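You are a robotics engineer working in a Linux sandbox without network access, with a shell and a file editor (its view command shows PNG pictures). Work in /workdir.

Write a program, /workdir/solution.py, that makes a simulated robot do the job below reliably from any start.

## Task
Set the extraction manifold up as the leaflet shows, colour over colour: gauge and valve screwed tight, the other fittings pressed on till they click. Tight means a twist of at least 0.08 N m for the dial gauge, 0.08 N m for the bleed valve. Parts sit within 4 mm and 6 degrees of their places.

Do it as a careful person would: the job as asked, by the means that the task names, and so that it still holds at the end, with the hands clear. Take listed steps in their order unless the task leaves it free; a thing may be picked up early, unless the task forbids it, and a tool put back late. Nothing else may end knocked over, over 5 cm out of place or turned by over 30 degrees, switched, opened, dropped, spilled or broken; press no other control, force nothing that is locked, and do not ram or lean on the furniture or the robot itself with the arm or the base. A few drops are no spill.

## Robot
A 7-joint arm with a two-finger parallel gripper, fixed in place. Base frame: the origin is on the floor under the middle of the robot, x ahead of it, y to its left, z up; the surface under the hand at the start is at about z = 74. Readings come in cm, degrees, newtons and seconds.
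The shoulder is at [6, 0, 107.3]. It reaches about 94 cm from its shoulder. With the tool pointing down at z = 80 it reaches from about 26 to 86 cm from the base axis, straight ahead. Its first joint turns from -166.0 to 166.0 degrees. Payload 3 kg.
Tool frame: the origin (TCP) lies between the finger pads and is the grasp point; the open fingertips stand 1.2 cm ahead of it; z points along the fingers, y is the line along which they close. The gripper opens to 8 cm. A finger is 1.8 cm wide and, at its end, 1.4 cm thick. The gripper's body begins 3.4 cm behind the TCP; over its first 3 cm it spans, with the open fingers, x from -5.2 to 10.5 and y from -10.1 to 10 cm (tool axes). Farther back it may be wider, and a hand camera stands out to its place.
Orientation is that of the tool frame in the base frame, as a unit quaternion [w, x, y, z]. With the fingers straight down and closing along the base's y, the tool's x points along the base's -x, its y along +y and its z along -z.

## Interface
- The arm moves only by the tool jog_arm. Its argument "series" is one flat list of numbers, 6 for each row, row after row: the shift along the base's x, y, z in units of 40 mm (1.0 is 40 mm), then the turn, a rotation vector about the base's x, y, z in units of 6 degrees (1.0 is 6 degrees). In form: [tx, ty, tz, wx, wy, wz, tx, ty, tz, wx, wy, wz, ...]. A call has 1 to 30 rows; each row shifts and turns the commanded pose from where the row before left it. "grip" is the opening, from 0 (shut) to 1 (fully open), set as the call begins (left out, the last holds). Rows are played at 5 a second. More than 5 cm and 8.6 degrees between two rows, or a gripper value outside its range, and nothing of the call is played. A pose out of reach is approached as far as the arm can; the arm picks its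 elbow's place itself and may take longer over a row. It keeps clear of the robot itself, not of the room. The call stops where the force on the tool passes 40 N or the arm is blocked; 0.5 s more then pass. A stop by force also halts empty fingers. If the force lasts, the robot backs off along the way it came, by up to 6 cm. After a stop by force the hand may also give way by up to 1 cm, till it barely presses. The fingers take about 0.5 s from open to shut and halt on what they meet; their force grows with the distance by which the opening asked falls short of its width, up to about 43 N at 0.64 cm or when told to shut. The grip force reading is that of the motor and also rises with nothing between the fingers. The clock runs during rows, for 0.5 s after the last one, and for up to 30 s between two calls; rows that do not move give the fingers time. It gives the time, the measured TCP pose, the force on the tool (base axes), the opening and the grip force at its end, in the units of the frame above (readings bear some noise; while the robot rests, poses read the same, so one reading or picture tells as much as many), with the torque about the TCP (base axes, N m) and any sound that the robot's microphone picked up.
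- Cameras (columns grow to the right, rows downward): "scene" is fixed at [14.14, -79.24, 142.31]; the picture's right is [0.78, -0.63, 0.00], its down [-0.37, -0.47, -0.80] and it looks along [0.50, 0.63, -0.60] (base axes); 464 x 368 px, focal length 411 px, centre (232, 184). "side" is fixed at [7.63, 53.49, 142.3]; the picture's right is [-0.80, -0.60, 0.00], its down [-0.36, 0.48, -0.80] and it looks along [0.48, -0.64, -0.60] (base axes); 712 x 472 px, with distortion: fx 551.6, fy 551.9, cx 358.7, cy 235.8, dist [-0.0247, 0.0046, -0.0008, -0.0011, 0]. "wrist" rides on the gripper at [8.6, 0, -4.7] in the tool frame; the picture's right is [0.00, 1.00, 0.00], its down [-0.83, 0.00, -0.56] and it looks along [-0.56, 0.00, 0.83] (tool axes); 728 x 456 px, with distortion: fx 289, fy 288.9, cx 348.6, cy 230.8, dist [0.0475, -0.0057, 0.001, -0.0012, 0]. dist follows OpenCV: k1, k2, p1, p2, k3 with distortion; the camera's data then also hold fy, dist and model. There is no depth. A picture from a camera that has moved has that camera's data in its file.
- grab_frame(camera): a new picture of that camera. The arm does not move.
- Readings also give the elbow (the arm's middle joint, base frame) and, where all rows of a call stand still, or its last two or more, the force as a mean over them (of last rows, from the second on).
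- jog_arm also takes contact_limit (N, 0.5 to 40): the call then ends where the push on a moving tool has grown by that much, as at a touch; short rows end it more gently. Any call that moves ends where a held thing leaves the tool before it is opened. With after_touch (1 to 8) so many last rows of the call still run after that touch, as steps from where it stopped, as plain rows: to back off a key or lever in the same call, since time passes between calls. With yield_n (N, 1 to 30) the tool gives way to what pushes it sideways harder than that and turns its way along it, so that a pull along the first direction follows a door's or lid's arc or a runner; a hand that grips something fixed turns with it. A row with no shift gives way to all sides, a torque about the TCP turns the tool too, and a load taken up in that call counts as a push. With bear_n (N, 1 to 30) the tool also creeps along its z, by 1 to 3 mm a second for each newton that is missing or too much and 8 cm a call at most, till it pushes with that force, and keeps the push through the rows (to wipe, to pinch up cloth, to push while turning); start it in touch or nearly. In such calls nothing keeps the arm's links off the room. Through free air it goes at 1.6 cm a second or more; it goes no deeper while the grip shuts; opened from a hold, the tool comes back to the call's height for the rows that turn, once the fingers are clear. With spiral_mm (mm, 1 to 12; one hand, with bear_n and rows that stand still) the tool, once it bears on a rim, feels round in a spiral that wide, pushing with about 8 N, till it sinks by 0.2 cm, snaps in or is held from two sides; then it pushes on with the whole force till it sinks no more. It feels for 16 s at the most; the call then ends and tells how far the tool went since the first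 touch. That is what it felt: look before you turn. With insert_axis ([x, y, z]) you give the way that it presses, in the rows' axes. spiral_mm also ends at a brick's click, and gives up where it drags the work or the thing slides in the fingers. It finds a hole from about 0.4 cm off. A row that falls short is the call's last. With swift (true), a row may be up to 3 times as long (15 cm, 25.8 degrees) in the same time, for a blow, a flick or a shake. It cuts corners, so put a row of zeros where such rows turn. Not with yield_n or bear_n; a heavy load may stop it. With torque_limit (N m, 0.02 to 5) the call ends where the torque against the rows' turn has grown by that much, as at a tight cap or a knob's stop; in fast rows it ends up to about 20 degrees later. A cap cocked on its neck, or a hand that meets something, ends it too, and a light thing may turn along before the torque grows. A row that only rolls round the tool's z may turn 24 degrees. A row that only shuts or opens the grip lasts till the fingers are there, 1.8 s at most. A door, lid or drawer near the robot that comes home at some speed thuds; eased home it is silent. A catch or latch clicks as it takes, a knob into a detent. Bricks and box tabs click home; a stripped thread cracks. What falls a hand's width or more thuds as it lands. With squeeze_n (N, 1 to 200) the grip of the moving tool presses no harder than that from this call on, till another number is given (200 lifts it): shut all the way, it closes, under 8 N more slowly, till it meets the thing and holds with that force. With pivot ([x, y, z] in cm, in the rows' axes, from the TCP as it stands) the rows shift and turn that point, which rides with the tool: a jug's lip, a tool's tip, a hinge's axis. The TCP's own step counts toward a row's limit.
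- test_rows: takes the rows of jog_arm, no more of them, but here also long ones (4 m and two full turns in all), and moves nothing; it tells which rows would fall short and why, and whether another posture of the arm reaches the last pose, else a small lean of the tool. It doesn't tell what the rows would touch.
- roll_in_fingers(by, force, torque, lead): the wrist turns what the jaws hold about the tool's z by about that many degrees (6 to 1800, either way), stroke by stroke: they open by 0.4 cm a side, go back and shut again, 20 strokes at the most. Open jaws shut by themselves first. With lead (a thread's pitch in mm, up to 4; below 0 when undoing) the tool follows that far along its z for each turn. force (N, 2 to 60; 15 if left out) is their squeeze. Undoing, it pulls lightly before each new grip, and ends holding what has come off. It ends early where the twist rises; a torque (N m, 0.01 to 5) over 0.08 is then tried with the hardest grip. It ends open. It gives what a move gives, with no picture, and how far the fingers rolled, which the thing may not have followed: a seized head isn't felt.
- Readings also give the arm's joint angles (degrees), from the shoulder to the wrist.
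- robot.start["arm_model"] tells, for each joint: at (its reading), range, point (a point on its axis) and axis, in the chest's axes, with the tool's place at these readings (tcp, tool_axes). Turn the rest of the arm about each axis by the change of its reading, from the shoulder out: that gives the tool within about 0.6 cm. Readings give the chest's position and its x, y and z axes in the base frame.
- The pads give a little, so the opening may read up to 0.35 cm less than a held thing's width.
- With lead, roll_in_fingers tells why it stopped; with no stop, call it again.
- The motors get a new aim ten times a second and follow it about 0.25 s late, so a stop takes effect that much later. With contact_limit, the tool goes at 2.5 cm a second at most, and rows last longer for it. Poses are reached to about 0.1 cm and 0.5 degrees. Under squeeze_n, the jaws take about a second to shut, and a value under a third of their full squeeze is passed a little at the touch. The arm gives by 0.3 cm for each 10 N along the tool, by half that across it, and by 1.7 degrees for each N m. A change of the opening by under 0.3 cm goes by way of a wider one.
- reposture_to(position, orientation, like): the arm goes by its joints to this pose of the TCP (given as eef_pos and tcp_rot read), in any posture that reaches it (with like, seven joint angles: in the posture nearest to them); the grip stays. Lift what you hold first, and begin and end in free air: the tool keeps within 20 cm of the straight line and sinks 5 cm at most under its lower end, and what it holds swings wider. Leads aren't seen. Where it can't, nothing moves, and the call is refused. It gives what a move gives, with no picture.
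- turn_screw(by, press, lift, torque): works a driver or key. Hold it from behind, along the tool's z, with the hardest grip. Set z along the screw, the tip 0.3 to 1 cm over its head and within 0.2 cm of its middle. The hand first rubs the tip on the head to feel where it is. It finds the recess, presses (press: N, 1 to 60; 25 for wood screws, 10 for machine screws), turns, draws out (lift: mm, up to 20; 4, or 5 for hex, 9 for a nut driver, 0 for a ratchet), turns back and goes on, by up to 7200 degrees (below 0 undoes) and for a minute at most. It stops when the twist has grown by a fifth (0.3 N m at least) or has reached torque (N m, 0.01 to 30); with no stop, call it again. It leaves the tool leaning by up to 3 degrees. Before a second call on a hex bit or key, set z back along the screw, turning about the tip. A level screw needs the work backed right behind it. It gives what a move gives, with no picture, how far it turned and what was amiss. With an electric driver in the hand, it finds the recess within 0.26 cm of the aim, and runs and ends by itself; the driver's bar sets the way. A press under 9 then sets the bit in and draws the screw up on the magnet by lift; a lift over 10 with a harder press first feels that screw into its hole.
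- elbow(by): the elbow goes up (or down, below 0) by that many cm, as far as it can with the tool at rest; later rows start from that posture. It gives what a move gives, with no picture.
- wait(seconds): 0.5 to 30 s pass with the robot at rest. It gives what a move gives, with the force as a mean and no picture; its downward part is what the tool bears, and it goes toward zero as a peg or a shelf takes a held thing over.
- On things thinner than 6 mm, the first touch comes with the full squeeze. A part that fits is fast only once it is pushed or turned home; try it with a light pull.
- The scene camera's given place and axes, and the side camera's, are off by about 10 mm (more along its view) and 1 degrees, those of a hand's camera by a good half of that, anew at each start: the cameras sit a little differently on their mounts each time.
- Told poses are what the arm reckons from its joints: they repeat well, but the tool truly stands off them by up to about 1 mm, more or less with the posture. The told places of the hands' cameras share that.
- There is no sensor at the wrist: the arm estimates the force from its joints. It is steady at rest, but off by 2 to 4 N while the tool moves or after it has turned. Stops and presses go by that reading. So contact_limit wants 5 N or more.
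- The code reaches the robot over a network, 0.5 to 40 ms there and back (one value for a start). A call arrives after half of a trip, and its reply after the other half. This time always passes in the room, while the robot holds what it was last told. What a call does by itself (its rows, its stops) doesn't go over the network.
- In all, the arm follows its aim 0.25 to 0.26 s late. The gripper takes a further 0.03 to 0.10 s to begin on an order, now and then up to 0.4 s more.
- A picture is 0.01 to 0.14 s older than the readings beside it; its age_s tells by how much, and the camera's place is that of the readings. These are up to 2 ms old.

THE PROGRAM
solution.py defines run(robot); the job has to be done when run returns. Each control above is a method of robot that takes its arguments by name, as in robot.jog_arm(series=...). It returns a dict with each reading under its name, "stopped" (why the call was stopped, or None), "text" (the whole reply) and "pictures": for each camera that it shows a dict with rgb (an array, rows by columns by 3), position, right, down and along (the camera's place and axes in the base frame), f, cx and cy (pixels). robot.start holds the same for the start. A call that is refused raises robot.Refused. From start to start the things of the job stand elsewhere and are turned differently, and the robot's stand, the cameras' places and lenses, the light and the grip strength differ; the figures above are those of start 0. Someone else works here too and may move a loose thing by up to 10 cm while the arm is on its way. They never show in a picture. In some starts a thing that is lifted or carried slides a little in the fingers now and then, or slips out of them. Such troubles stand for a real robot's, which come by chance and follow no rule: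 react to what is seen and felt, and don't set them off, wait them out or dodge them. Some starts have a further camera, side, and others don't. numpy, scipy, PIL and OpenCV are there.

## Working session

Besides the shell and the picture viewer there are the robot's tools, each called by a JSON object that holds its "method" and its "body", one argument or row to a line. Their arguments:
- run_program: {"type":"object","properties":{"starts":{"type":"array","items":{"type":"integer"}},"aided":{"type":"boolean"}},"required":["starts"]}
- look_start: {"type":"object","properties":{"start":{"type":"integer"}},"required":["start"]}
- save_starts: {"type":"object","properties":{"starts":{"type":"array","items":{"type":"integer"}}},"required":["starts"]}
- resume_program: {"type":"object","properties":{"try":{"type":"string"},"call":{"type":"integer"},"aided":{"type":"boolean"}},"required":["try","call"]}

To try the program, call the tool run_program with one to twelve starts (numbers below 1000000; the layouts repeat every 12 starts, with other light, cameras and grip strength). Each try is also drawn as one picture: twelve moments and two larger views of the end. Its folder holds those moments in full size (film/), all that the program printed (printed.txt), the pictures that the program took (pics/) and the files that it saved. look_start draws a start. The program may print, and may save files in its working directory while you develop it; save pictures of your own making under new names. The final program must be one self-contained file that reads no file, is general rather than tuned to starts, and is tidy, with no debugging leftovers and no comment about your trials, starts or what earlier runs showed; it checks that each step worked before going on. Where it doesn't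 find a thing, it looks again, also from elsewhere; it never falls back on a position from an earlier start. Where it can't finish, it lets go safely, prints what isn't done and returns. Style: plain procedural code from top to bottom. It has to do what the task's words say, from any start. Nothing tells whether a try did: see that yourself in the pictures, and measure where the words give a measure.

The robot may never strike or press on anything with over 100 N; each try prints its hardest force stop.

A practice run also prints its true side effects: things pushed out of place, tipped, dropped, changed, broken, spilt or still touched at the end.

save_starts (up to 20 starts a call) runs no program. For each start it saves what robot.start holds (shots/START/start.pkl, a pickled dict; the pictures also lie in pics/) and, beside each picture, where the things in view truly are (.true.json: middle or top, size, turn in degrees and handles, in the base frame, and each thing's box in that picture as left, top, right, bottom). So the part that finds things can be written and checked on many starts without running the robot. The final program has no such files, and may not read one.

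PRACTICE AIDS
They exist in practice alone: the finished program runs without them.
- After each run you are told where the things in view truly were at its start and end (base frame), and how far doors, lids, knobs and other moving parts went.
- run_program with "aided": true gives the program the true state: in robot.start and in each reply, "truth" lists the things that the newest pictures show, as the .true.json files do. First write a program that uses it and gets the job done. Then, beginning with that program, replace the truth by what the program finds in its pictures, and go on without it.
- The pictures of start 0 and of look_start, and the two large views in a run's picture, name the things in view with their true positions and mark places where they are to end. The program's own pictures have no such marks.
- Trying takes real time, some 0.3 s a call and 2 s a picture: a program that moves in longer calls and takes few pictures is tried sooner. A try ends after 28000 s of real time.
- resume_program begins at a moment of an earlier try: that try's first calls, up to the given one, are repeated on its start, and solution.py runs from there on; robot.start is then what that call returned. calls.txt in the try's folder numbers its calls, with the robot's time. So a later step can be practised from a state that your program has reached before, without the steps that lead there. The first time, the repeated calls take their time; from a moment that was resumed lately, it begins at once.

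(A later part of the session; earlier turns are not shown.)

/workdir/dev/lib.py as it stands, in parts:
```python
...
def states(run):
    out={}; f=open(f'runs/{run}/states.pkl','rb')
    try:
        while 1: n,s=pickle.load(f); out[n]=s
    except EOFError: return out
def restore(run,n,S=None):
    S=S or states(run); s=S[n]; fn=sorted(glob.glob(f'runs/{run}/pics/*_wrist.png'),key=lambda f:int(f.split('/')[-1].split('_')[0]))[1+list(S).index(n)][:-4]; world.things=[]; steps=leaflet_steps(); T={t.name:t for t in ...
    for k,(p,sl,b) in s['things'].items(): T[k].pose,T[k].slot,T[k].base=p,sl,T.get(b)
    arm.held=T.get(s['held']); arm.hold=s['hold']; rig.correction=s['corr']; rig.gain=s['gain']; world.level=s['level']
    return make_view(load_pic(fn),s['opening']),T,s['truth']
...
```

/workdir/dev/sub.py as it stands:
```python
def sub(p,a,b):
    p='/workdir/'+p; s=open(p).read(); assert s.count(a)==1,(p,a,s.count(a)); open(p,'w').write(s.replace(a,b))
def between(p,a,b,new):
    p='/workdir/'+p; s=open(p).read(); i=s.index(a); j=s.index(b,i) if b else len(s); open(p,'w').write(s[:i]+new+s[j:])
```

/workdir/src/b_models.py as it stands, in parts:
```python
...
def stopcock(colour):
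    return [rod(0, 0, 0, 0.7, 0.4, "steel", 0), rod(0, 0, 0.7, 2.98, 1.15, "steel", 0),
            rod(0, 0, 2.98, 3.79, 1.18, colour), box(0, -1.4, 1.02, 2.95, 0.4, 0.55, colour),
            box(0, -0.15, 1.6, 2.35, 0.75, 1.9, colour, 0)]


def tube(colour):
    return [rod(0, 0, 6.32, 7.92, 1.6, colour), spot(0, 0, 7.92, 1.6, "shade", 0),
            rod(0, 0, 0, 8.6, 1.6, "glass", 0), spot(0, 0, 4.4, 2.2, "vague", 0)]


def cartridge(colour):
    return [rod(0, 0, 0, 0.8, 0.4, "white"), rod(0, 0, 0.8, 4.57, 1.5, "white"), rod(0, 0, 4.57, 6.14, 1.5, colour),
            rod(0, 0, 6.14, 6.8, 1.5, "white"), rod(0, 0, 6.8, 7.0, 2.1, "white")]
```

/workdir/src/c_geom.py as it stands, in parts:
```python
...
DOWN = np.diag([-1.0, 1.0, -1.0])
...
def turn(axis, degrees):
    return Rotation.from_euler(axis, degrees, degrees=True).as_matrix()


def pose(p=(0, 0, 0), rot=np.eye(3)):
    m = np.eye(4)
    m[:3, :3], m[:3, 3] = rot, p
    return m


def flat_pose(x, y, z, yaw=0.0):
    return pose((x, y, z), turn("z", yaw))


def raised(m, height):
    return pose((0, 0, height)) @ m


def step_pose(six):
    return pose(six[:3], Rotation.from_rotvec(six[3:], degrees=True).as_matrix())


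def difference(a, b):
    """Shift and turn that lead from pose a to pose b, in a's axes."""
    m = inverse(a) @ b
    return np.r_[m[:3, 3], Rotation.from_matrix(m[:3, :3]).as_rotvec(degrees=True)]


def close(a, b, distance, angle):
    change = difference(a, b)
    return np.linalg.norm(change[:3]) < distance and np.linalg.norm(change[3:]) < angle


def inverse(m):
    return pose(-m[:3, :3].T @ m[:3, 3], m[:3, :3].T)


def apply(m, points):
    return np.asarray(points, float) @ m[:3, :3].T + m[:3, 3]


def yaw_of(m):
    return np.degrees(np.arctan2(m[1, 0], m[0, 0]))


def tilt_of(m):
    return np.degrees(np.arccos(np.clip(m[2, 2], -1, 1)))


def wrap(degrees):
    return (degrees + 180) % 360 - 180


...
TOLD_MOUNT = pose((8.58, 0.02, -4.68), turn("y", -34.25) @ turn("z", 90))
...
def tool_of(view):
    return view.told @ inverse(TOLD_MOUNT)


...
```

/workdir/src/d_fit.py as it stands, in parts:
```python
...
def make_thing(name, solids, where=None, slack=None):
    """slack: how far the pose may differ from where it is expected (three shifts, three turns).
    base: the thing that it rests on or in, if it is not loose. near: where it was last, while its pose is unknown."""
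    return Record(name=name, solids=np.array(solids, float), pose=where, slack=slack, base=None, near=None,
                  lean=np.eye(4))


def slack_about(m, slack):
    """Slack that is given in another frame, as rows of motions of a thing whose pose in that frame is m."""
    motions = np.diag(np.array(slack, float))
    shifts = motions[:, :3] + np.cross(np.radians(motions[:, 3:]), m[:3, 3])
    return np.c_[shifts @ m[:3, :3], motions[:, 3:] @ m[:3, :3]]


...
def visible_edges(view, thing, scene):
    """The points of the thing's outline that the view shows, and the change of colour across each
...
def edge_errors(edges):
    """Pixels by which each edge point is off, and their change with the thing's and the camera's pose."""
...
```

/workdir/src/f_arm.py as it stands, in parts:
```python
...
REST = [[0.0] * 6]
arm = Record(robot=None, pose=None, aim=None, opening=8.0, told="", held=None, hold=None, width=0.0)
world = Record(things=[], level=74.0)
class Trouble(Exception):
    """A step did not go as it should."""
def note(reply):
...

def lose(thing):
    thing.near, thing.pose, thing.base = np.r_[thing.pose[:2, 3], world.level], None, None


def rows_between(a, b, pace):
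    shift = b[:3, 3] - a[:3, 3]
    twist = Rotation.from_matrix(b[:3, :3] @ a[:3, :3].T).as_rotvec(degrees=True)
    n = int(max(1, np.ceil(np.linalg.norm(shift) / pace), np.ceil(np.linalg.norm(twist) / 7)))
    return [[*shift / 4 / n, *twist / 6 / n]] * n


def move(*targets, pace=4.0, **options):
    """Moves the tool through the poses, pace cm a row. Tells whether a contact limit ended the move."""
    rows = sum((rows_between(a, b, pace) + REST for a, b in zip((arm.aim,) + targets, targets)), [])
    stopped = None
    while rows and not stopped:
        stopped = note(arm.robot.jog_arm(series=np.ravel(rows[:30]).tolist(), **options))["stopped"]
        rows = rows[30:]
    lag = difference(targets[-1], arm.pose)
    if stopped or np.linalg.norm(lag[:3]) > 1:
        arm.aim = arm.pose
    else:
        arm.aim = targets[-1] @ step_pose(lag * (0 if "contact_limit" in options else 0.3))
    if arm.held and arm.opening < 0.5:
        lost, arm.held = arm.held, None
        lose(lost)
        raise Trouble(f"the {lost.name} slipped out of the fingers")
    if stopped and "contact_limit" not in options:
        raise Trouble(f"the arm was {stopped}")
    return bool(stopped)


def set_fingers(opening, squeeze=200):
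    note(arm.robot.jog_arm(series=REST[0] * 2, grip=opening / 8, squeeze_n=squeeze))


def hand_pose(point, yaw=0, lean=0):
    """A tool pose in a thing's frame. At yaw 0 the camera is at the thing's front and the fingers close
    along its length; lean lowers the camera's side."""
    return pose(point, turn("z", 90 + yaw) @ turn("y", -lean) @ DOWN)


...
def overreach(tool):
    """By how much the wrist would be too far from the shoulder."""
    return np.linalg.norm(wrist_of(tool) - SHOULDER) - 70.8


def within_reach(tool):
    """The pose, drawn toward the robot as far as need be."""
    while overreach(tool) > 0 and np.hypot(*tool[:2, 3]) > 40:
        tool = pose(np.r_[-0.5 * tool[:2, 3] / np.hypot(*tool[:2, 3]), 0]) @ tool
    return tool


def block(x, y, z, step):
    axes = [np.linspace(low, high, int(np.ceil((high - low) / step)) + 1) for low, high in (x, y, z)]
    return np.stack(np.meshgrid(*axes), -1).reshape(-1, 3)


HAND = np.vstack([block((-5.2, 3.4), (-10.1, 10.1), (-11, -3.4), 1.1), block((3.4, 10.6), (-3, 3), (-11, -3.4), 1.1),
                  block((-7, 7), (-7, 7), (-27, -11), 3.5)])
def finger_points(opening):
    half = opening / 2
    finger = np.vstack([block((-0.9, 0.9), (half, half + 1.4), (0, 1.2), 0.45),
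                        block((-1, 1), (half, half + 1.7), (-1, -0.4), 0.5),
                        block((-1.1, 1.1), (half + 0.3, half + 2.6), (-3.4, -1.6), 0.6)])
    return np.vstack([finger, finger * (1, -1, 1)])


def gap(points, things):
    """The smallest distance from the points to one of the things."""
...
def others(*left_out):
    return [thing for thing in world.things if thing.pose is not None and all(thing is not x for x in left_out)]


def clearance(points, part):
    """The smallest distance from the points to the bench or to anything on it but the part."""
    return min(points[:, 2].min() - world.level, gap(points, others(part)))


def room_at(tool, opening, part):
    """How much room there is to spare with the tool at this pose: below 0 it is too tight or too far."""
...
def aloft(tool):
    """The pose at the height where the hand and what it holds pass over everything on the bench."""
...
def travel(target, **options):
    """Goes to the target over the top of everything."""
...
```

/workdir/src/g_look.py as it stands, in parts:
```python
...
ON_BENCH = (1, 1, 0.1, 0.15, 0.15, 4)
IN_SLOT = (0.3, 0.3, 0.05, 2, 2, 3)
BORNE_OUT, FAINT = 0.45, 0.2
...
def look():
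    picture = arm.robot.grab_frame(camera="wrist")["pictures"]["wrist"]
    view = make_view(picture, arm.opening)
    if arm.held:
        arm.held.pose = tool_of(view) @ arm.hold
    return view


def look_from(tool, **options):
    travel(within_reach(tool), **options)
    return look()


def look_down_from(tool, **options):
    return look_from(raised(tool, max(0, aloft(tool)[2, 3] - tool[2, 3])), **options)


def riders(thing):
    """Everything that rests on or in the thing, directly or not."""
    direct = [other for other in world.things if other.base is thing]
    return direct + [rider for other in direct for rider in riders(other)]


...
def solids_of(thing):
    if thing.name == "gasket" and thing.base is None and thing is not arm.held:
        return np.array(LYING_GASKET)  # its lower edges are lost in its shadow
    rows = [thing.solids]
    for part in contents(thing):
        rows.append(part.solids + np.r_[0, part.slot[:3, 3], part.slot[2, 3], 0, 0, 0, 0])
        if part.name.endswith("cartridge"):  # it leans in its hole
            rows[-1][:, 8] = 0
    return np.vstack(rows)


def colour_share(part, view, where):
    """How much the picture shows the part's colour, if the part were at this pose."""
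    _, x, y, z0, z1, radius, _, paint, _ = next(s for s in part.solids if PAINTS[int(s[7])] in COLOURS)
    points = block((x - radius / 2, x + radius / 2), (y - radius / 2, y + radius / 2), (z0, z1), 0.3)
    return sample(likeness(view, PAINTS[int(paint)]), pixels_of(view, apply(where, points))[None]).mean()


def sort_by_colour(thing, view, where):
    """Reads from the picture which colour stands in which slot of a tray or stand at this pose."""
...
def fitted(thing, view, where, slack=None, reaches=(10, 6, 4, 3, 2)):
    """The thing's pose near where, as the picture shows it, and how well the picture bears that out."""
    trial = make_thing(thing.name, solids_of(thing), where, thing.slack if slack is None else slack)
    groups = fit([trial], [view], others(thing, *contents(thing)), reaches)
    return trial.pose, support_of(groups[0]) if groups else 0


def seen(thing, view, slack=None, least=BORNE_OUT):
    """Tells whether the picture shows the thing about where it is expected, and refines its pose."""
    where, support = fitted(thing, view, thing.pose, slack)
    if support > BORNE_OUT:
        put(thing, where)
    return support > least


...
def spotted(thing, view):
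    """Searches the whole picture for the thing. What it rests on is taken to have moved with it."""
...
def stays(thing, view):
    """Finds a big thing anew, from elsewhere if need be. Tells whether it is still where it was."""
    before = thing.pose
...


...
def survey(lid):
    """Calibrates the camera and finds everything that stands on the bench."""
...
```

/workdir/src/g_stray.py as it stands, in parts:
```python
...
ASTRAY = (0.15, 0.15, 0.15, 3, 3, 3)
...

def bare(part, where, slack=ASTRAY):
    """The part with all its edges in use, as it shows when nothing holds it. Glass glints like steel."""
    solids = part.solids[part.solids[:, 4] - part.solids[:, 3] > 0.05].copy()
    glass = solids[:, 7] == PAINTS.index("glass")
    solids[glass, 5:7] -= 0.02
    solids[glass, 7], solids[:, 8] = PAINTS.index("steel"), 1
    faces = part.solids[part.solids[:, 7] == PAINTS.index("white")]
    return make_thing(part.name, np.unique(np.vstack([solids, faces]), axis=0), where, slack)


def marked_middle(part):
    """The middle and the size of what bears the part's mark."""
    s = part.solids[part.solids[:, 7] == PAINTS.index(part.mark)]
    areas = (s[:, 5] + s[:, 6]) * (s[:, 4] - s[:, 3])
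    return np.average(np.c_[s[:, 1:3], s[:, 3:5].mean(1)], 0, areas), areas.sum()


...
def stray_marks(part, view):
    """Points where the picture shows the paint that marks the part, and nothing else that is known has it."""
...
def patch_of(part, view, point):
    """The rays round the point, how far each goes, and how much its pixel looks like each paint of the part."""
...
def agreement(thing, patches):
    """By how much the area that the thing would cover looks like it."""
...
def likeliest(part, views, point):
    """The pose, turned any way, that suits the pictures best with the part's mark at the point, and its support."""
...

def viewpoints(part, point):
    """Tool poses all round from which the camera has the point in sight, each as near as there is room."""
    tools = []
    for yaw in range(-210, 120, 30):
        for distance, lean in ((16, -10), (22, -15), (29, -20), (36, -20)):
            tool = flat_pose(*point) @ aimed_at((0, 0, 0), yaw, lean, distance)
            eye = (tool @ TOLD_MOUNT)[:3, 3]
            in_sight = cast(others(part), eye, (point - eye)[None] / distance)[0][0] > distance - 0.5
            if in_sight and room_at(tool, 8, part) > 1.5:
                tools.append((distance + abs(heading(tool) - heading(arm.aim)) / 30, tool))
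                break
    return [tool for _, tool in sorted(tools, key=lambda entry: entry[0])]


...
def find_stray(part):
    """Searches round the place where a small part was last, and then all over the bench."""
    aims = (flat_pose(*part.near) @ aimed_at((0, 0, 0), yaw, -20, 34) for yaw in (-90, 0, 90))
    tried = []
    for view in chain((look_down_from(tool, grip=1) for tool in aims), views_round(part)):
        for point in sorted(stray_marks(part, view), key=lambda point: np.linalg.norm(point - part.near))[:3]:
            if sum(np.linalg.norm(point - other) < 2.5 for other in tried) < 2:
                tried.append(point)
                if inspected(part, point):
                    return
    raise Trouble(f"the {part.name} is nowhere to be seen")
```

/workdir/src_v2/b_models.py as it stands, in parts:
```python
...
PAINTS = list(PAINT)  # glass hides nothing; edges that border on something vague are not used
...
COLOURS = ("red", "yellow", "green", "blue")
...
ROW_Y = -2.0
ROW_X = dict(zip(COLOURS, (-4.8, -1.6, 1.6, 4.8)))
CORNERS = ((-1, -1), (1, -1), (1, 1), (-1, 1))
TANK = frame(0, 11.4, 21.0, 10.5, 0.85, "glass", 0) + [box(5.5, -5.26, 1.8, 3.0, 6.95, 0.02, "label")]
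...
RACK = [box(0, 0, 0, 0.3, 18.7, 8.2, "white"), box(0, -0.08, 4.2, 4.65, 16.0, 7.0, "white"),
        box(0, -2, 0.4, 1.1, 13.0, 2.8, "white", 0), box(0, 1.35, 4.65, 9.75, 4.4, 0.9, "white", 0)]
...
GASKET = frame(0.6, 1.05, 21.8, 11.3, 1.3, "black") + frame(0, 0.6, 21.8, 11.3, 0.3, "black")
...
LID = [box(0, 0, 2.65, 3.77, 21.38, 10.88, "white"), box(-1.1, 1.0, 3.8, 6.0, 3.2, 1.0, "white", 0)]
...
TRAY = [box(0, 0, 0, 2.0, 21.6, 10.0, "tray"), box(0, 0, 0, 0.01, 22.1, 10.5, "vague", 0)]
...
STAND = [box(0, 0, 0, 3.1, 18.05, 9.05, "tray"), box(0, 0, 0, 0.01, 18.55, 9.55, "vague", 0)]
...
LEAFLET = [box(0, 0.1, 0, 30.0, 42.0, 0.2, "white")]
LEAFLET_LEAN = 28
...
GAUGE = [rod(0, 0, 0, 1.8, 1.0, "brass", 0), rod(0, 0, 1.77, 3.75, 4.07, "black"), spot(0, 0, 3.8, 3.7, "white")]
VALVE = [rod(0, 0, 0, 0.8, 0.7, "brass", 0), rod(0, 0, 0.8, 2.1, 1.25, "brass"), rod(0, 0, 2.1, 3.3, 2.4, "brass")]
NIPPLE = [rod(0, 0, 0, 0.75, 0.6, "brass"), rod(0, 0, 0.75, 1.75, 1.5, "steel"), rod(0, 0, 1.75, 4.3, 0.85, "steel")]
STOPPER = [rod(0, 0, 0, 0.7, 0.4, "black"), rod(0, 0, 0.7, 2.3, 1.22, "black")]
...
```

```bash
cd /workdir && python3 - <<'E'
import sys; sys.path.insert(0,'dev')
from sub import *
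between('src/g_stray.py','def bare(','def marked_middle','''def bare(part, where, slack=ASTRAY):
    """The part with all its edges in use, as it shows when nothing holds it. Glass glints like steel."""
    solids = part.solids[~np.isin(part.solids[:, 7], [PAINTS.index("shade"), PAINTS.index("vague")])]
    glass = solids[:, 7] == PAINTS.index("glass")
    solids[glass, 5:7] -= 0.02
    solids[glass, 7], solids[:, 8] = PAINTS.index("steel"), 1
    return make_thing(part.name, solids, where, slack)


''')
sub('src/g_stray.py','''def viewpoints(''','''def lever_turn(part, view):
    """By how much the picture shows a stopcock turned from its pose."""
    patch = patch_of(part, view, apply(part.pose, marked_middle(part)[0]))
    return max(range(-180, 180, 5), key=lambda spin: agreement(bare(part, spun(part.pose, spin)), [patch])
               - 0.03 * (spin != 0))


def viewpoints(''')
sub('src/c_geom.py','''def step_pose(''','''def spun(m, degrees):
    return m @ flat_pose(0, 0, 0, degrees)


def step_pose(''')
between('src/f_arm.py','def lose(thing):','def rows_between','')
between('src/f_arm.py','''    if arm.held and arm.opening < 0.5:''','''    if stopped and "contact_limit"''','''    if arm.held and arm.opening < 0.5:  # till a picture says otherwise, the part is back where it came from
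        part, arm.held = arm.held, None
        part.near, (part.base, part.pose) = np.r_[part.pose[:2, 3], world.level], arm.source
        raise Trouble(f"the {part.name} slipped out of the fingers")
''')
sub('src/f_arm.py','arm = Record(robot=None, pose=None, aim=None, opening=8.0, told="", held=None, hold=None, width=0.0)',
 'arm = Record(robot=None, pose=None, aim=None, opening=8.0, told="", held=None, hold=None, width=0.0, source=None)')
sub('src/g_look.py','''    rows = [thing.solids]
    for part''','''    if thing.astray:
        return bare(thing, None).solids
    rows = [thing.solids]
    for part''')
sub('src/d_fit.py','''base=None, near=None,
                  lean=np.eye(4))''','''base=None, near=None,
                  astray=False, lean=np.eye(4))''')
sub('src/g_stray.py','''    aims = (''','''    part.near = np.r_[part.pose[:2, 3], world.level] if part.near is None else part.near
    part.base, part.pose, part.astray = None, None, True
    aims = (''')
E
cat > src/h_job.py <<'E'
# ---------------------------------------------------------------- the steps of the leaflet

def add(name, solids, mark=None, base=None, slot=(0, 0, 0)):
    """mark: the paint by which a small part is found if it goes astray; base, slot: where it stands at first."""
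    thing = make_thing(name, solids, None, IN_SLOT if base else ON_BENCH)
    thing.mark, thing.base, thing.slot = mark, base, pose(slot)
    world.things.append(thing)
    return thing


def holds_at(point, width, yaws, leans=(0, 7, 14, 21)):
    """Grasps on an upright part that is so thick between the fingers, the plainest first."""
    return [Record(pose=hand_pose(point, yaw, lean), width=width) for lean in leans for yaw in yaws]


def make_step(part, way, holder, seat, depth, grasps, play, neck=None, ends=None, squeeze=200):
    """seat: the part's place in its holder's frame; depth: how far it goes in on the way there.
    play: by how much the fingers open wider than the part, to take it and to let it go.
    neck: the point of its axis at which a small part is taken when it lies.
    ends, for a round part: the ways that the hand may be turned on the holder."""
    return Record(part=part, way=way, holder=holder, seat=pose(seat), depth=depth, grasps=grasps, play=play, neck=neck,
                  ends=ends, squeeze=squeeze, point=grasps[0].pose[:3, 3], big=part.base is None, misses=[])


def leaflet_steps():
    """Lists the things on the bench, and what is to be done with them in the leaflet's order."""
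    lid, rack, gasket, tank = add("lid", LID), add("rack", RACK), add("gasket", GASKET), add("tank", TANK)
    tray, stand, leaflet = add("tray", TRAY), add("stand", STAND), add("leaflet", LEAFLET)
    leaflet.lean = pose(rot=turn("x", -LEAFLET_LEAN))
    leaflet.slack = slack_about(leaflet.lean, (1, 1, 0.2, 1, 0.2, 4))
    any_way, outward = (0, 90, -90, 45, -45), (0, 20, -20, 40, -40)

    steps = [make_step(rack, lower, tank, (0, 0, 1.0), 10.4, holds_at((0, 1.35, 8.7), 0.99, (90, -90)), (2.4, 1.4))]
    for colour, x in zip(("red", "green", "blue", "yellow"), (-6.6, -2.2, 2.2, 6.6)):
        part = add(f"{colour} tube", tube(colour), colour, stand, (x, 2.4, 0.6))
        steps.append(make_step(part, drop_in, rack, (ROW_X[colour], ROW_Y, 0.35), 4.3,
                               holds_at((0, 0, 8.2), 1.56, outward), (1.25, 0.35), 7.9, (0,), squeeze=20))
    steps.append(make_step(gasket, hook_over, tank, (0, 0, 10.8), 0.6, holds_at((2.5, -5.0, 1.8), 1.21, (90,)),
                           (2.2, 1.2)))
    steps.append(make_step(lid, hook_in, gasket, (0, 0, -1.6), 2.65, holds_at((-0.25, 0.95, 5.35), 0.99, (90, -90)),
                           (0.9, 0.6)))
    steps.append(make_step(add("gauge", GAUGE, "black", tray, (-7.8, 2.7, 1.2)), screw, lid, (-7.2, 2.8, 3.8), 0.8,
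                           holds_at((0, 0, 3.1), 4.05, any_way, (0,)), (1.45, 1.45), 2.9, outward, squeeze=30))
    steps.append(make_step(add("valve", VALVE, "brass", tray, (0, 2.7, 1.2)), screw, lid, (3.4, 2.8, 3.8), 0.8,
                           holds_at((0, 0, 3.5), 2.31, any_way, (0,)), (1.3, 1.3), 2.9, outward, squeeze=30))
    nipple = add("nipple", NIPPLE, "brass", tray, (4.4, 2.7, 1.2))
    nipple.slack = (0.04, 0.04, 0.03, 0.3, 0.3, 1)
    steps.append(make_step(nipple, press, lid, (8.4, 2.8, 3.9), 0.7, holds_at((0, 0, 3.1), 1.34, any_way),
                           (1.45, 0.85), 3.0, any_way))
    for name, y, x in (("left stopper", -2.7, -8.0), ("right stopper", 2.7, 8.0)):
        steps.append(make_step(add(name, STOPPER, "black", tray, (8.8, y, 1.3)), press, lid, (x, ROW_Y, 3.9), 0.7,
                               holds_at((0, 0, 2.15), 1.12, any_way), (1.7, 0.8), 2.05, any_way))
    for colour, x in zip(COLOURS, (-8.8, -4.4, 0, 4.4)):
        part = add(f"{colour} stopcock", stopcock(colour), colour, tray, (x, -2.7, 1.3))
        part.slack = (0.3, 0.3, 0.05, 1, 1, 1)
        grasps = holds_at((0, -0.57, 3.0), 2.25, (90, -90)) + holds_at((0, 0, 3.6), 1.13, (0, 180), (0, 7))
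        steps.append(make_step(part, press, lid, (ROW_X[colour], ROW_Y, 3.9), 0.7, grasps, (1.25, 0.43), 3.8))
    for colour, x in zip(COLOURS, (-6.6, -2.2, 2.2, 6.6)):
        part = add(f"{colour} cartridge", cartridge(colour), colour, stand, (x, -2.4, 0.6))
        steps.append(make_step(part, press, lid, (ROW_X[colour], ROW_Y, 7.2), 0.7, holds_at((0, 0, 5.6), 1.45, outward),
                               (1.85, 1.55), 5.2, (90, -90)))
    return steps


# ---------------------------------------------------------------- choosing a grasp

ALL_ROUND = sorted(range(-165, 181, 15), key=abs)
LEANS = (-40, -35, -25, -15, 0, 15, 22)


def upright(thing, point):
    """The thing's pose, set upright about one of its points."""
    return flat_pose(*apply(thing.pose, point), yaw_of(thing.pose)) @ pose(np.negative(point))


def rest_of(step):
    """The part's pose where it rests. A slight tilt is the picture's own error."""
    return upright(step.part, step.point) if tilt_of(step.part.pose) < 8 else step.part.pose


def seat_of(step, spin=0):
    return spun(upright(step.holder, step.seat[:3, 3]) @ step.seat, spin)


def slant(grasp):
    """The angle between the fingers and the part's axis."""
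    return 180 - tilt_of(grasp)


def slanted(grasp):
    return slant(grasp) > 27


def shortfall(step, grasp):
    """How far above its seat a tube is let go: the hand has no room to go deeper."""
    return 0 if step.way is not drop_in else 2.2 if slanted(grasp) else 0.45


def best_spin(step, grasp, width):
    """The turn of the part in its seat that leaves the hand enough room, or else the most, and that room."""
    yaw = np.degrees(np.arctan2(-grasp[1, 1], -grasp[0, 1]))
    ends = ALL_ROUND if slanted(grasp) and not step.big else step.ends
    spins = [end - yaw for end in ends] if ends else [0]
    lift = 2.2 * slanted(grasp) * (step.way is drop_in)
    rooms = [min(0.3, room_at(raised(seat_of(step, spin) @ grasp, lift), width + step.play[1], step.part))
             for spin in spins]
    best = int(np.argmax(rooms - 0.1 * np.linspace(0, 1, len(rooms))))
    return spins[best], rooms[best]


def level_grasps(step):
    """Grasps on a part that lies or stands on its head. The fingers close level and across it, and reach as low
    as they can. Those that point most nearly along the part come first."""
    part, width, grasps = step.part, step.grasps[-1].width, []
    point, axis = apply(part.pose, (0, 0, step.neck)), part.pose[:3, 2]
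    lowest = max(point[2], apply(part.pose, (0, 0, step.neck / 2))[2]) - 0.3
    for yaw in (0, 180) if tilt_of(part.pose) < 160 else range(0, 360, 30):
        for lean in LEANS:
            tool = pose(point, turn("z", np.degrees(np.arctan2(axis[1], axis[0])) + yaw) @ turn("y", -lean) @ DOWN)
            tips = apply(tool, finger_points(width + step.play[0]))
            lift = 0
            while clearance(tips + (0, 0, lift), part) < 0.1 and tips[:, 2].min() + lift < lowest:
                lift += 0.04
            grasps.append(Record(pose=inverse(part.pose) @ raised(tool, lift), width=width))
    return sorted(grasps, key=lambda grasp: slant(grasp.pose))


def best_grasp(step):
    """The plainest grasp that leaves enough room at both ends of the way, or else the one that leaves most.
    A grasp that has missed before comes last."""
    where, stands = rest_of(step), step.big or tilt_of(step.part.pose) < 30
    grasps = step.grasps if stands else level_grasps(step)
    best, most = None, -np.inf
    for rank, grasp in enumerate(grasps):
        room = room_at(where @ grasp.pose, grasp.width + step.play[0], step.part)
        merit = min(0.3, room) if stands else 3 * min(0.08, room)
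        merit -= 0.015 * rank + 0.5 * sum(close(where @ grasp.pose, miss, 0.6, 4) for miss in step.misses)
        if merit + 0.3 > most:
            merit += max(-0.5, best_spin(step, grasp.pose, grasp.width)[1] if slant(grasp.pose) < 78 else -1)
            best, most = (grasp, merit) if merit > most else (best, most)
    return best


# ---------------------------------------------------------------- picking a part up

HOVER = 4.5


def still_there(step, view):
    """Finds the part anew. Tells whether it is still where it was."""
    part, before = step.part, step.part.pose
    if step.big:
        return stays(part, view)
    if part.base:
        sort_by_colour(part.base, view, part.base.pose)
        if not seen(part.base, view):
            spotted(part.base, view)
    if seen(part, view, None if part.base else ASTRAY, FAINT if part.base else 0.3):
        if not step.ends and tilt_of(part.pose) < 30 and abs(lever_turn(part, view)) > 10:
            part.pose = spun(part.pose, lever_turn(part, view))
        return close(before, part.pose, 0.8, 10)
    if not part.base or stays(part.base, view):
        find_stray(part)
    return False


def pick(step):
    part = step.part
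    for _ in range(5):
        grasp = best_grasp(step)
        grip = (grasp.width + step.play[0]) / 8
        if ((part.astray or still_there(step, look_down_from(rest_of(step) @ grasp.pose, grip=grip)))
                and still_there(step, look_from(raised(rest_of(step) @ grasp.pose, HOVER), grip=grip))):
            break
    else:
        raise Trouble(f"the {part.name} does not stay in one place")
    if tilt_of(part.pose) > 30:
        grasp = best_grasp(step)
    target = rest_of(step) @ grasp.pose
    step.misses.append(target)
    travel(raised(target, HOVER - 1))
    if move(target, pace=1, contact_limit=10) and arm.pose[2, 3] > target[2, 3] + 0.2 or not close(arm.pose, target, 0.35, 2):
        raise Trouble(f"the fingers did not get round the {part.name}")
    lag = step_pose(difference(target, arm.pose) * (1, 0, 1, 0, 1, 0))
    set_fingers(0, step.squeeze)
    if abs(arm.opening - grasp.width) > 0.25:
        found = arm.opening
        set_fingers(8 * grip)
        if not step.big and found < 0.5:
            find_stray(part)
        raise Trouble(f"the fingers closed to {found} cm, which is not the {part.name}")
    step.misses.pop()
    arm.held, arm.width, arm.hold, arm.source = part, arm.opening, inverse(grasp.pose @ lag), (part.base, part.pose)
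    part.base, part.astray = None, part.astray and slanted(grasp.pose)
    move(raised(target, 3), pace=1.5)
    check_hold(step, look())
    move(raised(target, 8), pace=2.5)


def check_hold(step, view):
    """Measures how the part sits in the fingers: it may have slid, swivelled or twisted between them.
    On a small part, slight changes are the picture's own error."""
    part, tool = arm.held, tool_of(view)
    if not step.big and not step.ends:
        arm.hold = pose((0, np.sign(arm.hold[1, 3]) * (arm.opening - arm.width) / 2, 0)) @ arm.hold
        arm.width, part.pose = arm.opening, tool @ arm.hold
    square = pose(rot=turn("y", np.degrees(np.arctan2(-arm.hold[0, 2], -arm.hold[2, 2]))))
    hold = inverse(square) @ arm.hold
    slack = slack_about(hold, (0.3, 0.05, 0.2, 0.5, 4, 3) if step.big else (0.06, 0.1, 0.4, 0.05, 2, 3))
    where, support = fitted(part, view, part.pose, slack)
    if support < 0.55:
        for slide in 0.5, 1.0, -0.5:
            other, better = fitted(part, view, part.pose @ pose((0, 0, -slide)), slack)
            if better > max(support + 0.2, 0.6):
                where, support = other, better
    if support > BORNE_OUT:
        change = difference(np.eye(4), inverse(tool @ square) @ where @ inverse(hold))
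        if not step.big:
            change[abs(change) < (0.2, np.inf, 0.17, np.inf, 3, 2.5)] = 0
        arm.hold = square @ step_pose(change) @ hold
        part.pose = tool @ arm.hold
    if not step.big and not step.ends and abs(lever_turn(part, view)) > 5:
        part.pose = spun(part.pose, lever_turn(part, view))
        arm.hold = spun(inverse(tool) @ part.pose, difference(part.pose, fitted(part, view, part.pose, slack)[0])[5])
        part.pose = tool @ arm.hold


# ---------------------------------------------------------------- bringing it to its place

def sharpness(thing, tool, view):
    """How well a picture from this tool pose would tell the thing's place, in the worst direction."""
    view = Record(**{**vars(view), "told": tool @ TOLD_MOUNT})
    load = make_thing("load", arm.held.solids, tool @ arm.hold)
    edges = visible_edges(view, thing, others(arm.held) + [load])
    if len(edges.points) < 10:
        return 0
    slopes = edge_errors(edges)[1][:, [0, 1, 5]] * (1, 1, 6)
    return np.linalg.eigvalsh(slopes.T @ slopes)[0]


def clear_sight(thing, above, view):
    """A tool pose near above from which the load does not hide the thing."""
    shifts = [thing.pose[:3, :3] @ (x, y, z) for x in (0, 8) for y in range(-24, 13, 4) for z in (0, 6, 12)]
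    tools = [pose(shift) @ above for shift in shifts]
    tools = [tool for tool in tools if np.hypot(*tool[:2, 3]) > 34 and overreach(tool) < 0]
    return max(tools, key=lambda tool: sharpness(thing, tool, view), default=above)


def bring(step):
    """Holds the part just above its seat, and returns the seat as a close picture shows it."""
    landmark = next((rider for rider in riders(step.holder) if rider.name == "rack"), step.holder)
    view = look()
    for _ in range(4):
        aslant, spin = slanted(inverse(arm.hold)), best_spin(step, inverse(arm.hold), arm.width)[0]
        above = aloft(seat_of(step) @ hand_pose(step.point) if aslant else seat_of(step, spin) @ inverse(arm.hold))
        if not stays(landmark, look_from(clear_sight(landmark, above, view) if step.big else above)):
            continue
        view = look_from(raised(seat_of(step, spin) @ inverse(arm.hold), step.depth + 1.2))
        check_hold(step, view)
        if step.big:
            seen(step.holder, view, (0.1, 0.1, 0.03, 0.1, 0.1, 0.4))
        if step.big or aslant or stays(landmark, view):
            return seat_of(step, spin)
    raise Trouble(f"the {step.holder.name} does not stay in one place")


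def sink(step, seat, force, beyond):
    """Lowers the part toward its seat till it meets something. Returns how far above the seat it is then."""
    target = seat @ inverse(arm.hold)
    travel(raised(target, step.depth + 0.4))
    move(raised(target, -beyond), pace=0.4 if step.depth > 2 else 0.2, contact_limit=force)
    return arm.held.pose[2, 3] - seat[2, 3]


def feel_in(step, seat, force, beyond):
    """Lowers the part into the opening. Where it meets the rim, it tries beside that point, chiefly in the
    direction in which a part can slide between the fingers. Returns how far above the seat it ends."""
    axes = turn("z", yaw_of(seat @ inverse(arm.hold)))
    pitch = 0.18 if step.big else 0.25
    for shift in ((0, 0), (1, 0), (-1, 0), (0, 0.8), (0, -0.8), (2, 0), (-2, 0), *np.multiply(CORNERS, (1, 0.8))):
        height = sink(step, pose(axes @ (*shift, 0) * pitch) @ seat, force, beyond)
        if height < min(step.depth - 0.22, 0.75 + max(0, -beyond)) or "snap" in arm.told:
            return height
    raise Trouble(f"the {step.part.name} does not go into its place")


def let_go(step, base):
    part, arm.held = arm.held, None
    part.base = base
    set_fingers(arm.width + step.play[1])
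    move(raised(arm.aim, HOVER), pace=1.5)


def lower(step, seat):
    feel_in(step, seat, 15, 0.25)
    let_go(step, step.holder)


def tipped(seat, corner, outward, height, tilts):
    """The tool pose that holds the part tipped down toward its front right corner."""
    tilt = pose(corner, turn("y", tilts[0]) @ turn("x", tilts[1])) @ pose(np.negative(corner))
    return seat @ pose((outward[0], -outward[1], height)) @ tilt @ inverse(arm.hold)


def hook_over(step, seat):
    """The gasket's lip has only 1 mm to spare round the tank, so it is hooked over one corner first,
    drawn up against the two walls there, and then laid flat."""
    corner = (10.6, -5.35, 0)
    travel(tipped(seat, corner, (0.4, 0.4), 1.2, (1.5, 3)))
    for outward, height, tilts in ((0.4, 0.15, (1.5, 3)), (-0.25, 0.15, (1.5, 3)), (-0.25, 0.25, (0, 0))):
        move(tipped(seat, corner, (outward, outward), height, tilts), pace=0.2, contact_limit=12)
    middle = arm.held.pose @ pose((0.12, -0.12, 0)) @ inverse(arm.hold)
    move(middle, raised(middle, -0.4), pace=0.1, contact_limit=8)
    if arm.held.pose[2, 3] - seat[2, 3] > 0.4:
        raise Trouble("the gasket does not go over the rim")
    let_go(step, step.holder)


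def hook_in(step, seat):
    """The lid's legs have as little to spare inside the tank. One leg goes in and is drawn to the end wall,
    then the second; both are drawn to the front wall, and then the other two clear the back."""
    corner = (8.9, -3.65, 0)
    travel(tipped(seat, corner, (-0.35, -0.35), 3.2, (3.5, 9)))
    for outward, tilts in (((-0.35, -0.35), (3.5, 9)), ((0.17, -0.35), (3.5, 9)), ((0.17, -0.35), (0, 9)),
                           ((0.05, 0.25), (0, 9)), ((0.05, 0.3), (0, 0))):
        move(tipped(seat, corner, outward, 1.7, tilts), pace=0.2, contact_limit=14)
    move(tipped(seat, corner, (0, 0.1), 1.0, (0, 0)), pace=0.2, contact_limit=14)
    move(tipped(seat, corner, (0, 0.1), -0.25, (0, 0)), pace=0.3, contact_limit=15)
    if arm.held.pose[2, 3] - seat[2, 3] > 0.4:
        raise Trouble("the lid does not go into the tank")
    let_go(step, step.holder)


def drop_in(step, seat):
    feel_in(step, seat, 13, -shortfall(step, inverse(arm.hold)))
    let_go(step, step.holder)


def press(step, seat):
    height = feel_in(step, seat, 14, 0.5)
    if "snap" not in arm.told:
        move(raised(arm.pose, -1.0), pace=0.15, contact_limit=25)
    if "snap" not in arm.told:
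        raise Trouble(f"the {step.part.name} did not click, {height:.2f} cm above its seat")
    move(raised(arm.pose, 0.03))
    let_go(step, step.holder)


def screw(step, seat):
    feel_in(step, seat, 8, 0.0)
    part, arm.held = arm.held, None
    part.base, part.pose = step.holder, seat
    for _ in range(3):
        note(arm.robot.roll_in_fingers(by=1800, force=15, torque=0.12, lead=1.0))
        arm.aim = arm.pose
        if "rose to the torque" in arm.told:
            break
    else:
        raise Trouble(f"the {part.name} does not get tight")
    move(raised(arm.aim, HOVER), pace=1.5)


# ---------------------------------------------------------------- taking a part anew

def set_in(step, seat):
    """Stands the part loosely in its place, from where it can be taken with a better grasp."""
    feel_in(step, seat, 7, -0.3)
    let_go(step, None)
    step.part.pose, step.part.astray = raised(seat_of(step) if step.ends else seat, 0.2), True


def set_down(step, tool, base=None):
    travel(raised(tool, 3))
    move(tool, pace=0.4, contact_limit=8)
    let_go(step, base)


def lay_down(step):
    """Lays the part on the freest spot of the bench, as flat as the hand allows, its top away from the robot."""
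    spots = block((44, 64), (-40, 24), (world.level + 2,) * 2, 4)
    spot = max(spots, key=lambda p: min(17, gap(p[None], others(step.part))) - np.hypot(p[0] - 50, p[1] + 8) / 30)
    choices = []
    for yaw in range(0, 360, 30):
        for lean in range(-45, 46, 5):
            tool = pose(spot, turn("z", yaw) @ turn("y", -lean) @ DOWN)
            where = tool @ arm.hold
            ends = [apply(where, (x, y, z))[2] - radius * np.sin(np.radians(tilt_of(where)))
                    for _, x, y, z0, z1, radius, *_ in step.part.solids for z in (z0, z1)]
            touch = world.level - min(ends)
            hand = np.r_[apply(tool, HAND)[:, 2] - 0.85, apply(tool, finger_points(arm.width))[:, 2] - 0.1]
            lift = max(touch, world.level - hand.min())
            cost = abs(tilt_of(where) - 90) / 15 + lift - touch + abs(np.arctan2(where[1, 2], where[0, 2])) / 2
            choices.append((cost, raised(tool, lift)))
    tools = (tool for _, tool in sorted(choices, key=lambda choice: choice[0]))
    tool = next((tool for tool in tools if room_at(tool, arm.width + step.play[1], step.part) > 0), None)
    if tool is None:
        raise Trouble(f"there is no room to lay the {step.part.name} down")
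    set_down(step, tool)
    step.part.near = None
    find_stray(step.part)


# ---------------------------------------------------------------- the whole job

def in_place(step, seat):
    """Tells whether a picture shows the part in its seat."""
    part = step.part
    part.pose, part.astray = seat, False
    from_afar = step.big or slanted(inverse(arm.hold))
    view = look_from(raised(seat_of(step) @ hand_pose(step.point), 10)) if from_afar else look()
    slack = (0.3, 0.3, 0.3, 2, 2, 2) if step.big else (0.05, 0.05, 0.4, 1, 1, 3)
    shown = seen(part, view, slack, BORNE_OUT if step.big else FAINT)
    return (shown or step.way is drop_in and colour_share(part, view, seat) > 0.6) and close(seat, part.pose, 0.45, 5)


def attempt(step):
    """Takes the part to its place, or to where it can be grasped better. Tells whether the step is done."""
    if arm.held is None:
        pick(step)
    grasp = inverse(arm.hold)
    if slant(grasp) > 78 or slant(grasp) > 60 and best_spin(step, grasp, arm.width)[1] < 0:
        lay_down(step)
        return False
    seat = bring(step)
    if slant(inverse(arm.hold)) > 3 if step.way is screw else not step.ends and not close(seat, seat_of(step), 1, 1):
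        set_in(step, seat)
        return False
    step.way(step, seat)
    if in_place(step, seat):
        return True
    raise Trouble(f"the {step.part.name} is not seen in its place")


def mount(step):
    for _ in range(9):
        arm.told = ""
        try:
            if attempt(step):
                return
        except Trouble as trouble:
            print(f"Trouble: {trouble}.")
        if "snap" in arm.told or "rose to the torque" in arm.told:  # it is fast, and pulling would lift the lid
            if arm.held:
                let_go(step, step.holder)
            step.part.base, step.part.pose = step.holder, seat_of(step)
            return
        if step.part.base is step.holder:
            step.part.base, step.part.astray = None, not step.big
    raise Trouble(f"the {step.part.name} could not be put in its place")


def run(robot):
    arm.robot = robot
    note(robot.start)
    arm.aim = arm.pose
    steps = leaflet_steps()
    try:
        survey(world.things[0])
        while steps:
            mount(steps[0])
            steps.pop(0)
    except Trouble as trouble:
        print(f"Stopped: {trouble}. Not done: {', '.join(step.part.name for step in steps)}.")
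    move(within_reach(aloft(arm.aim)))
E
python3 - <<'E'
import sys; sys.path.insert(0,'/workdir/dev')
import os; os.chdir('/workdir')
from lib import *
import time
# offline: the fallen stopper of start 13 and gauge of start 21
for run,n,name in (('022_start13',281,'right stopper'),('022_start21',194,'gauge'),('022_start19',341,'green stopcock')):
    S=states(run); v,T,tr=restore(run,n,S); p=T[name]; p.pose=None; p.base=None
    t0=time.time(); m=stray_marks(p,v); print(name,m,[ (t['centre'],t['tilt'],t['yaw']) for t in tr.get(name.split()[-1] if 'stopper' in name else name,[])],time.time()-t0)
    if m:
        t0=time.time(); w,s=likeliest(p,[v],m[0]); print(apply(w,(0,0,1.5)),tilt_of(w),w[:3,2],yaw_of(w),s,time.time()-t0)
# lever turns in hand
for run,ns in (('022_start18',range(287,375)),('022_start22',range(330,350)),('023_start12',range(285,380))):
    S=states(run)
    for n in S:
        if n in ns and S[n]['held'] and 'stopcock' in S[n]['held']:
            v,T,tr=restore(run,n,S); p=arm.held; t=tr.get(p.name,[{'yaw':np.nan}])[0]
            print(run,n,p.name,lever_turn(p,v),round(wrap(t['yaw']-yaw_of(p.pose)),1))
E
```

```text
right stopper [array([ 52.275, -17.984,  75.944]), array([ 77.722, -23.711,  74.432])] [([53.1, -3.4, 88.4], 0, 175.0), ([54.5, -46.3, 76.6], 90, -101.0)] 0.10959768295288086
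[ 52.136 -18.021  75.944] 89.99999999999999 [-0.966 -0.259  0.   ] -165.01157241035642 0.0 0.7011308670043945
gauge [array([81.206,  6.915, 74.357]), array([ 64.591, -31.616,  74.561]), array([84.941,  8.112, 76.563])] [([64.7, -31.6, 75.9], 180, -108.0)] 0.07436656951904297
[81.007  5.82  74.145] 63.02731514478071 [0.264 0.851 0.454] 74.59876780386578 0.000937721126936055 0.8429224491119385
green stopcock [array([ 48.711, -30.489,  76.809])] [([48.7, -31.2, 77.2], 0, -46.0)] 0.03576207160949707
[ 48.754 -31.545  77.564] 137.1472059215957 [-0.614  0.292 -0.733] -19.62144526010225 0.3480308377547506 1.5214917659759521
022_start18 296 red stopcock 0 -0.2
022_start18 298 red stopcock 0 -0.2
022_start18 300 red stopcock 25 25.7
022_start18 302 red stopcock 25 24.7
022_start18 317 yellow stopcock 0 -0.3
022_start18 319 yellow stopcock 0 -0.3
022_start18 321 yellow stopcock 0 -0.2
022_start18 323 yellow stopcock 0 0.3
022_start18 338 green stopcock 0 -0.4
022_start18 340 green stopcock 0 -0.4
022_start18 342 green stopcock -5 0.2
022_start18 344 green stopcock -25 -29.8
022_start18 359 blue stopcock 0 nan
022_start18 361 blue stopcock 0 nan
022_start18 363 blue stopcock 0 nan
022_start18 365 blue stopcock 0 nan
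022_start22 339 green stopcock 0 0.5
022_start22 341 green stopcock 0 -0.5
022_start22 343 green stopcock 0 0.5
022_start22 345 green stopcock -20 -26.6
023_start12 298 red stopcock 0 -0.3
023_start12 299 red stopcock 0 -0.3
023_start12 301 red stopcock 0 -0.3
023_start12 303 red stopcock 0 0.5
023_start12 305 red stopcock 0 0.5
023_start12 308 red stopcock 0 0.5
023_start12 311 red stopcock 0 -3.3
023_start12 312 red stopcock 0 -3.3
023_start12 315 red stopcock 0 -9.7
023_start12 316 red stopcock 0 -9.7
023_start12 319 red stopcock 0 -15.9
023_start12 320 red stopcock 0 -15.9
023_start12 323 red stopcock 0 -23.2
023_start12 324 red stopcock 0 -23.2
023_start12 327 red stopcock -15 -29.5
023_start12 328 red stopcock -15 -29.5
023_start12 331 red stopcock -20 -35.4
023_start12 332 red stopcock -25 -35.4
023_start12 348 yellow stopcock -10 -0.5
023_start12 349 yellow stopcock 0 -0.5
023_start12 351 yellow stopcock 0 -0.5
023_start12 353 yellow stopcock 0 -0.5
023_start12 355 yellow stopcock 0 -0.5
023_start12 357 yellow stopcock 0 -0.5
023_start12 360 yellow stopcock 0 -0.5
023_start12 363 yellow stopcock 0 -0.4
```

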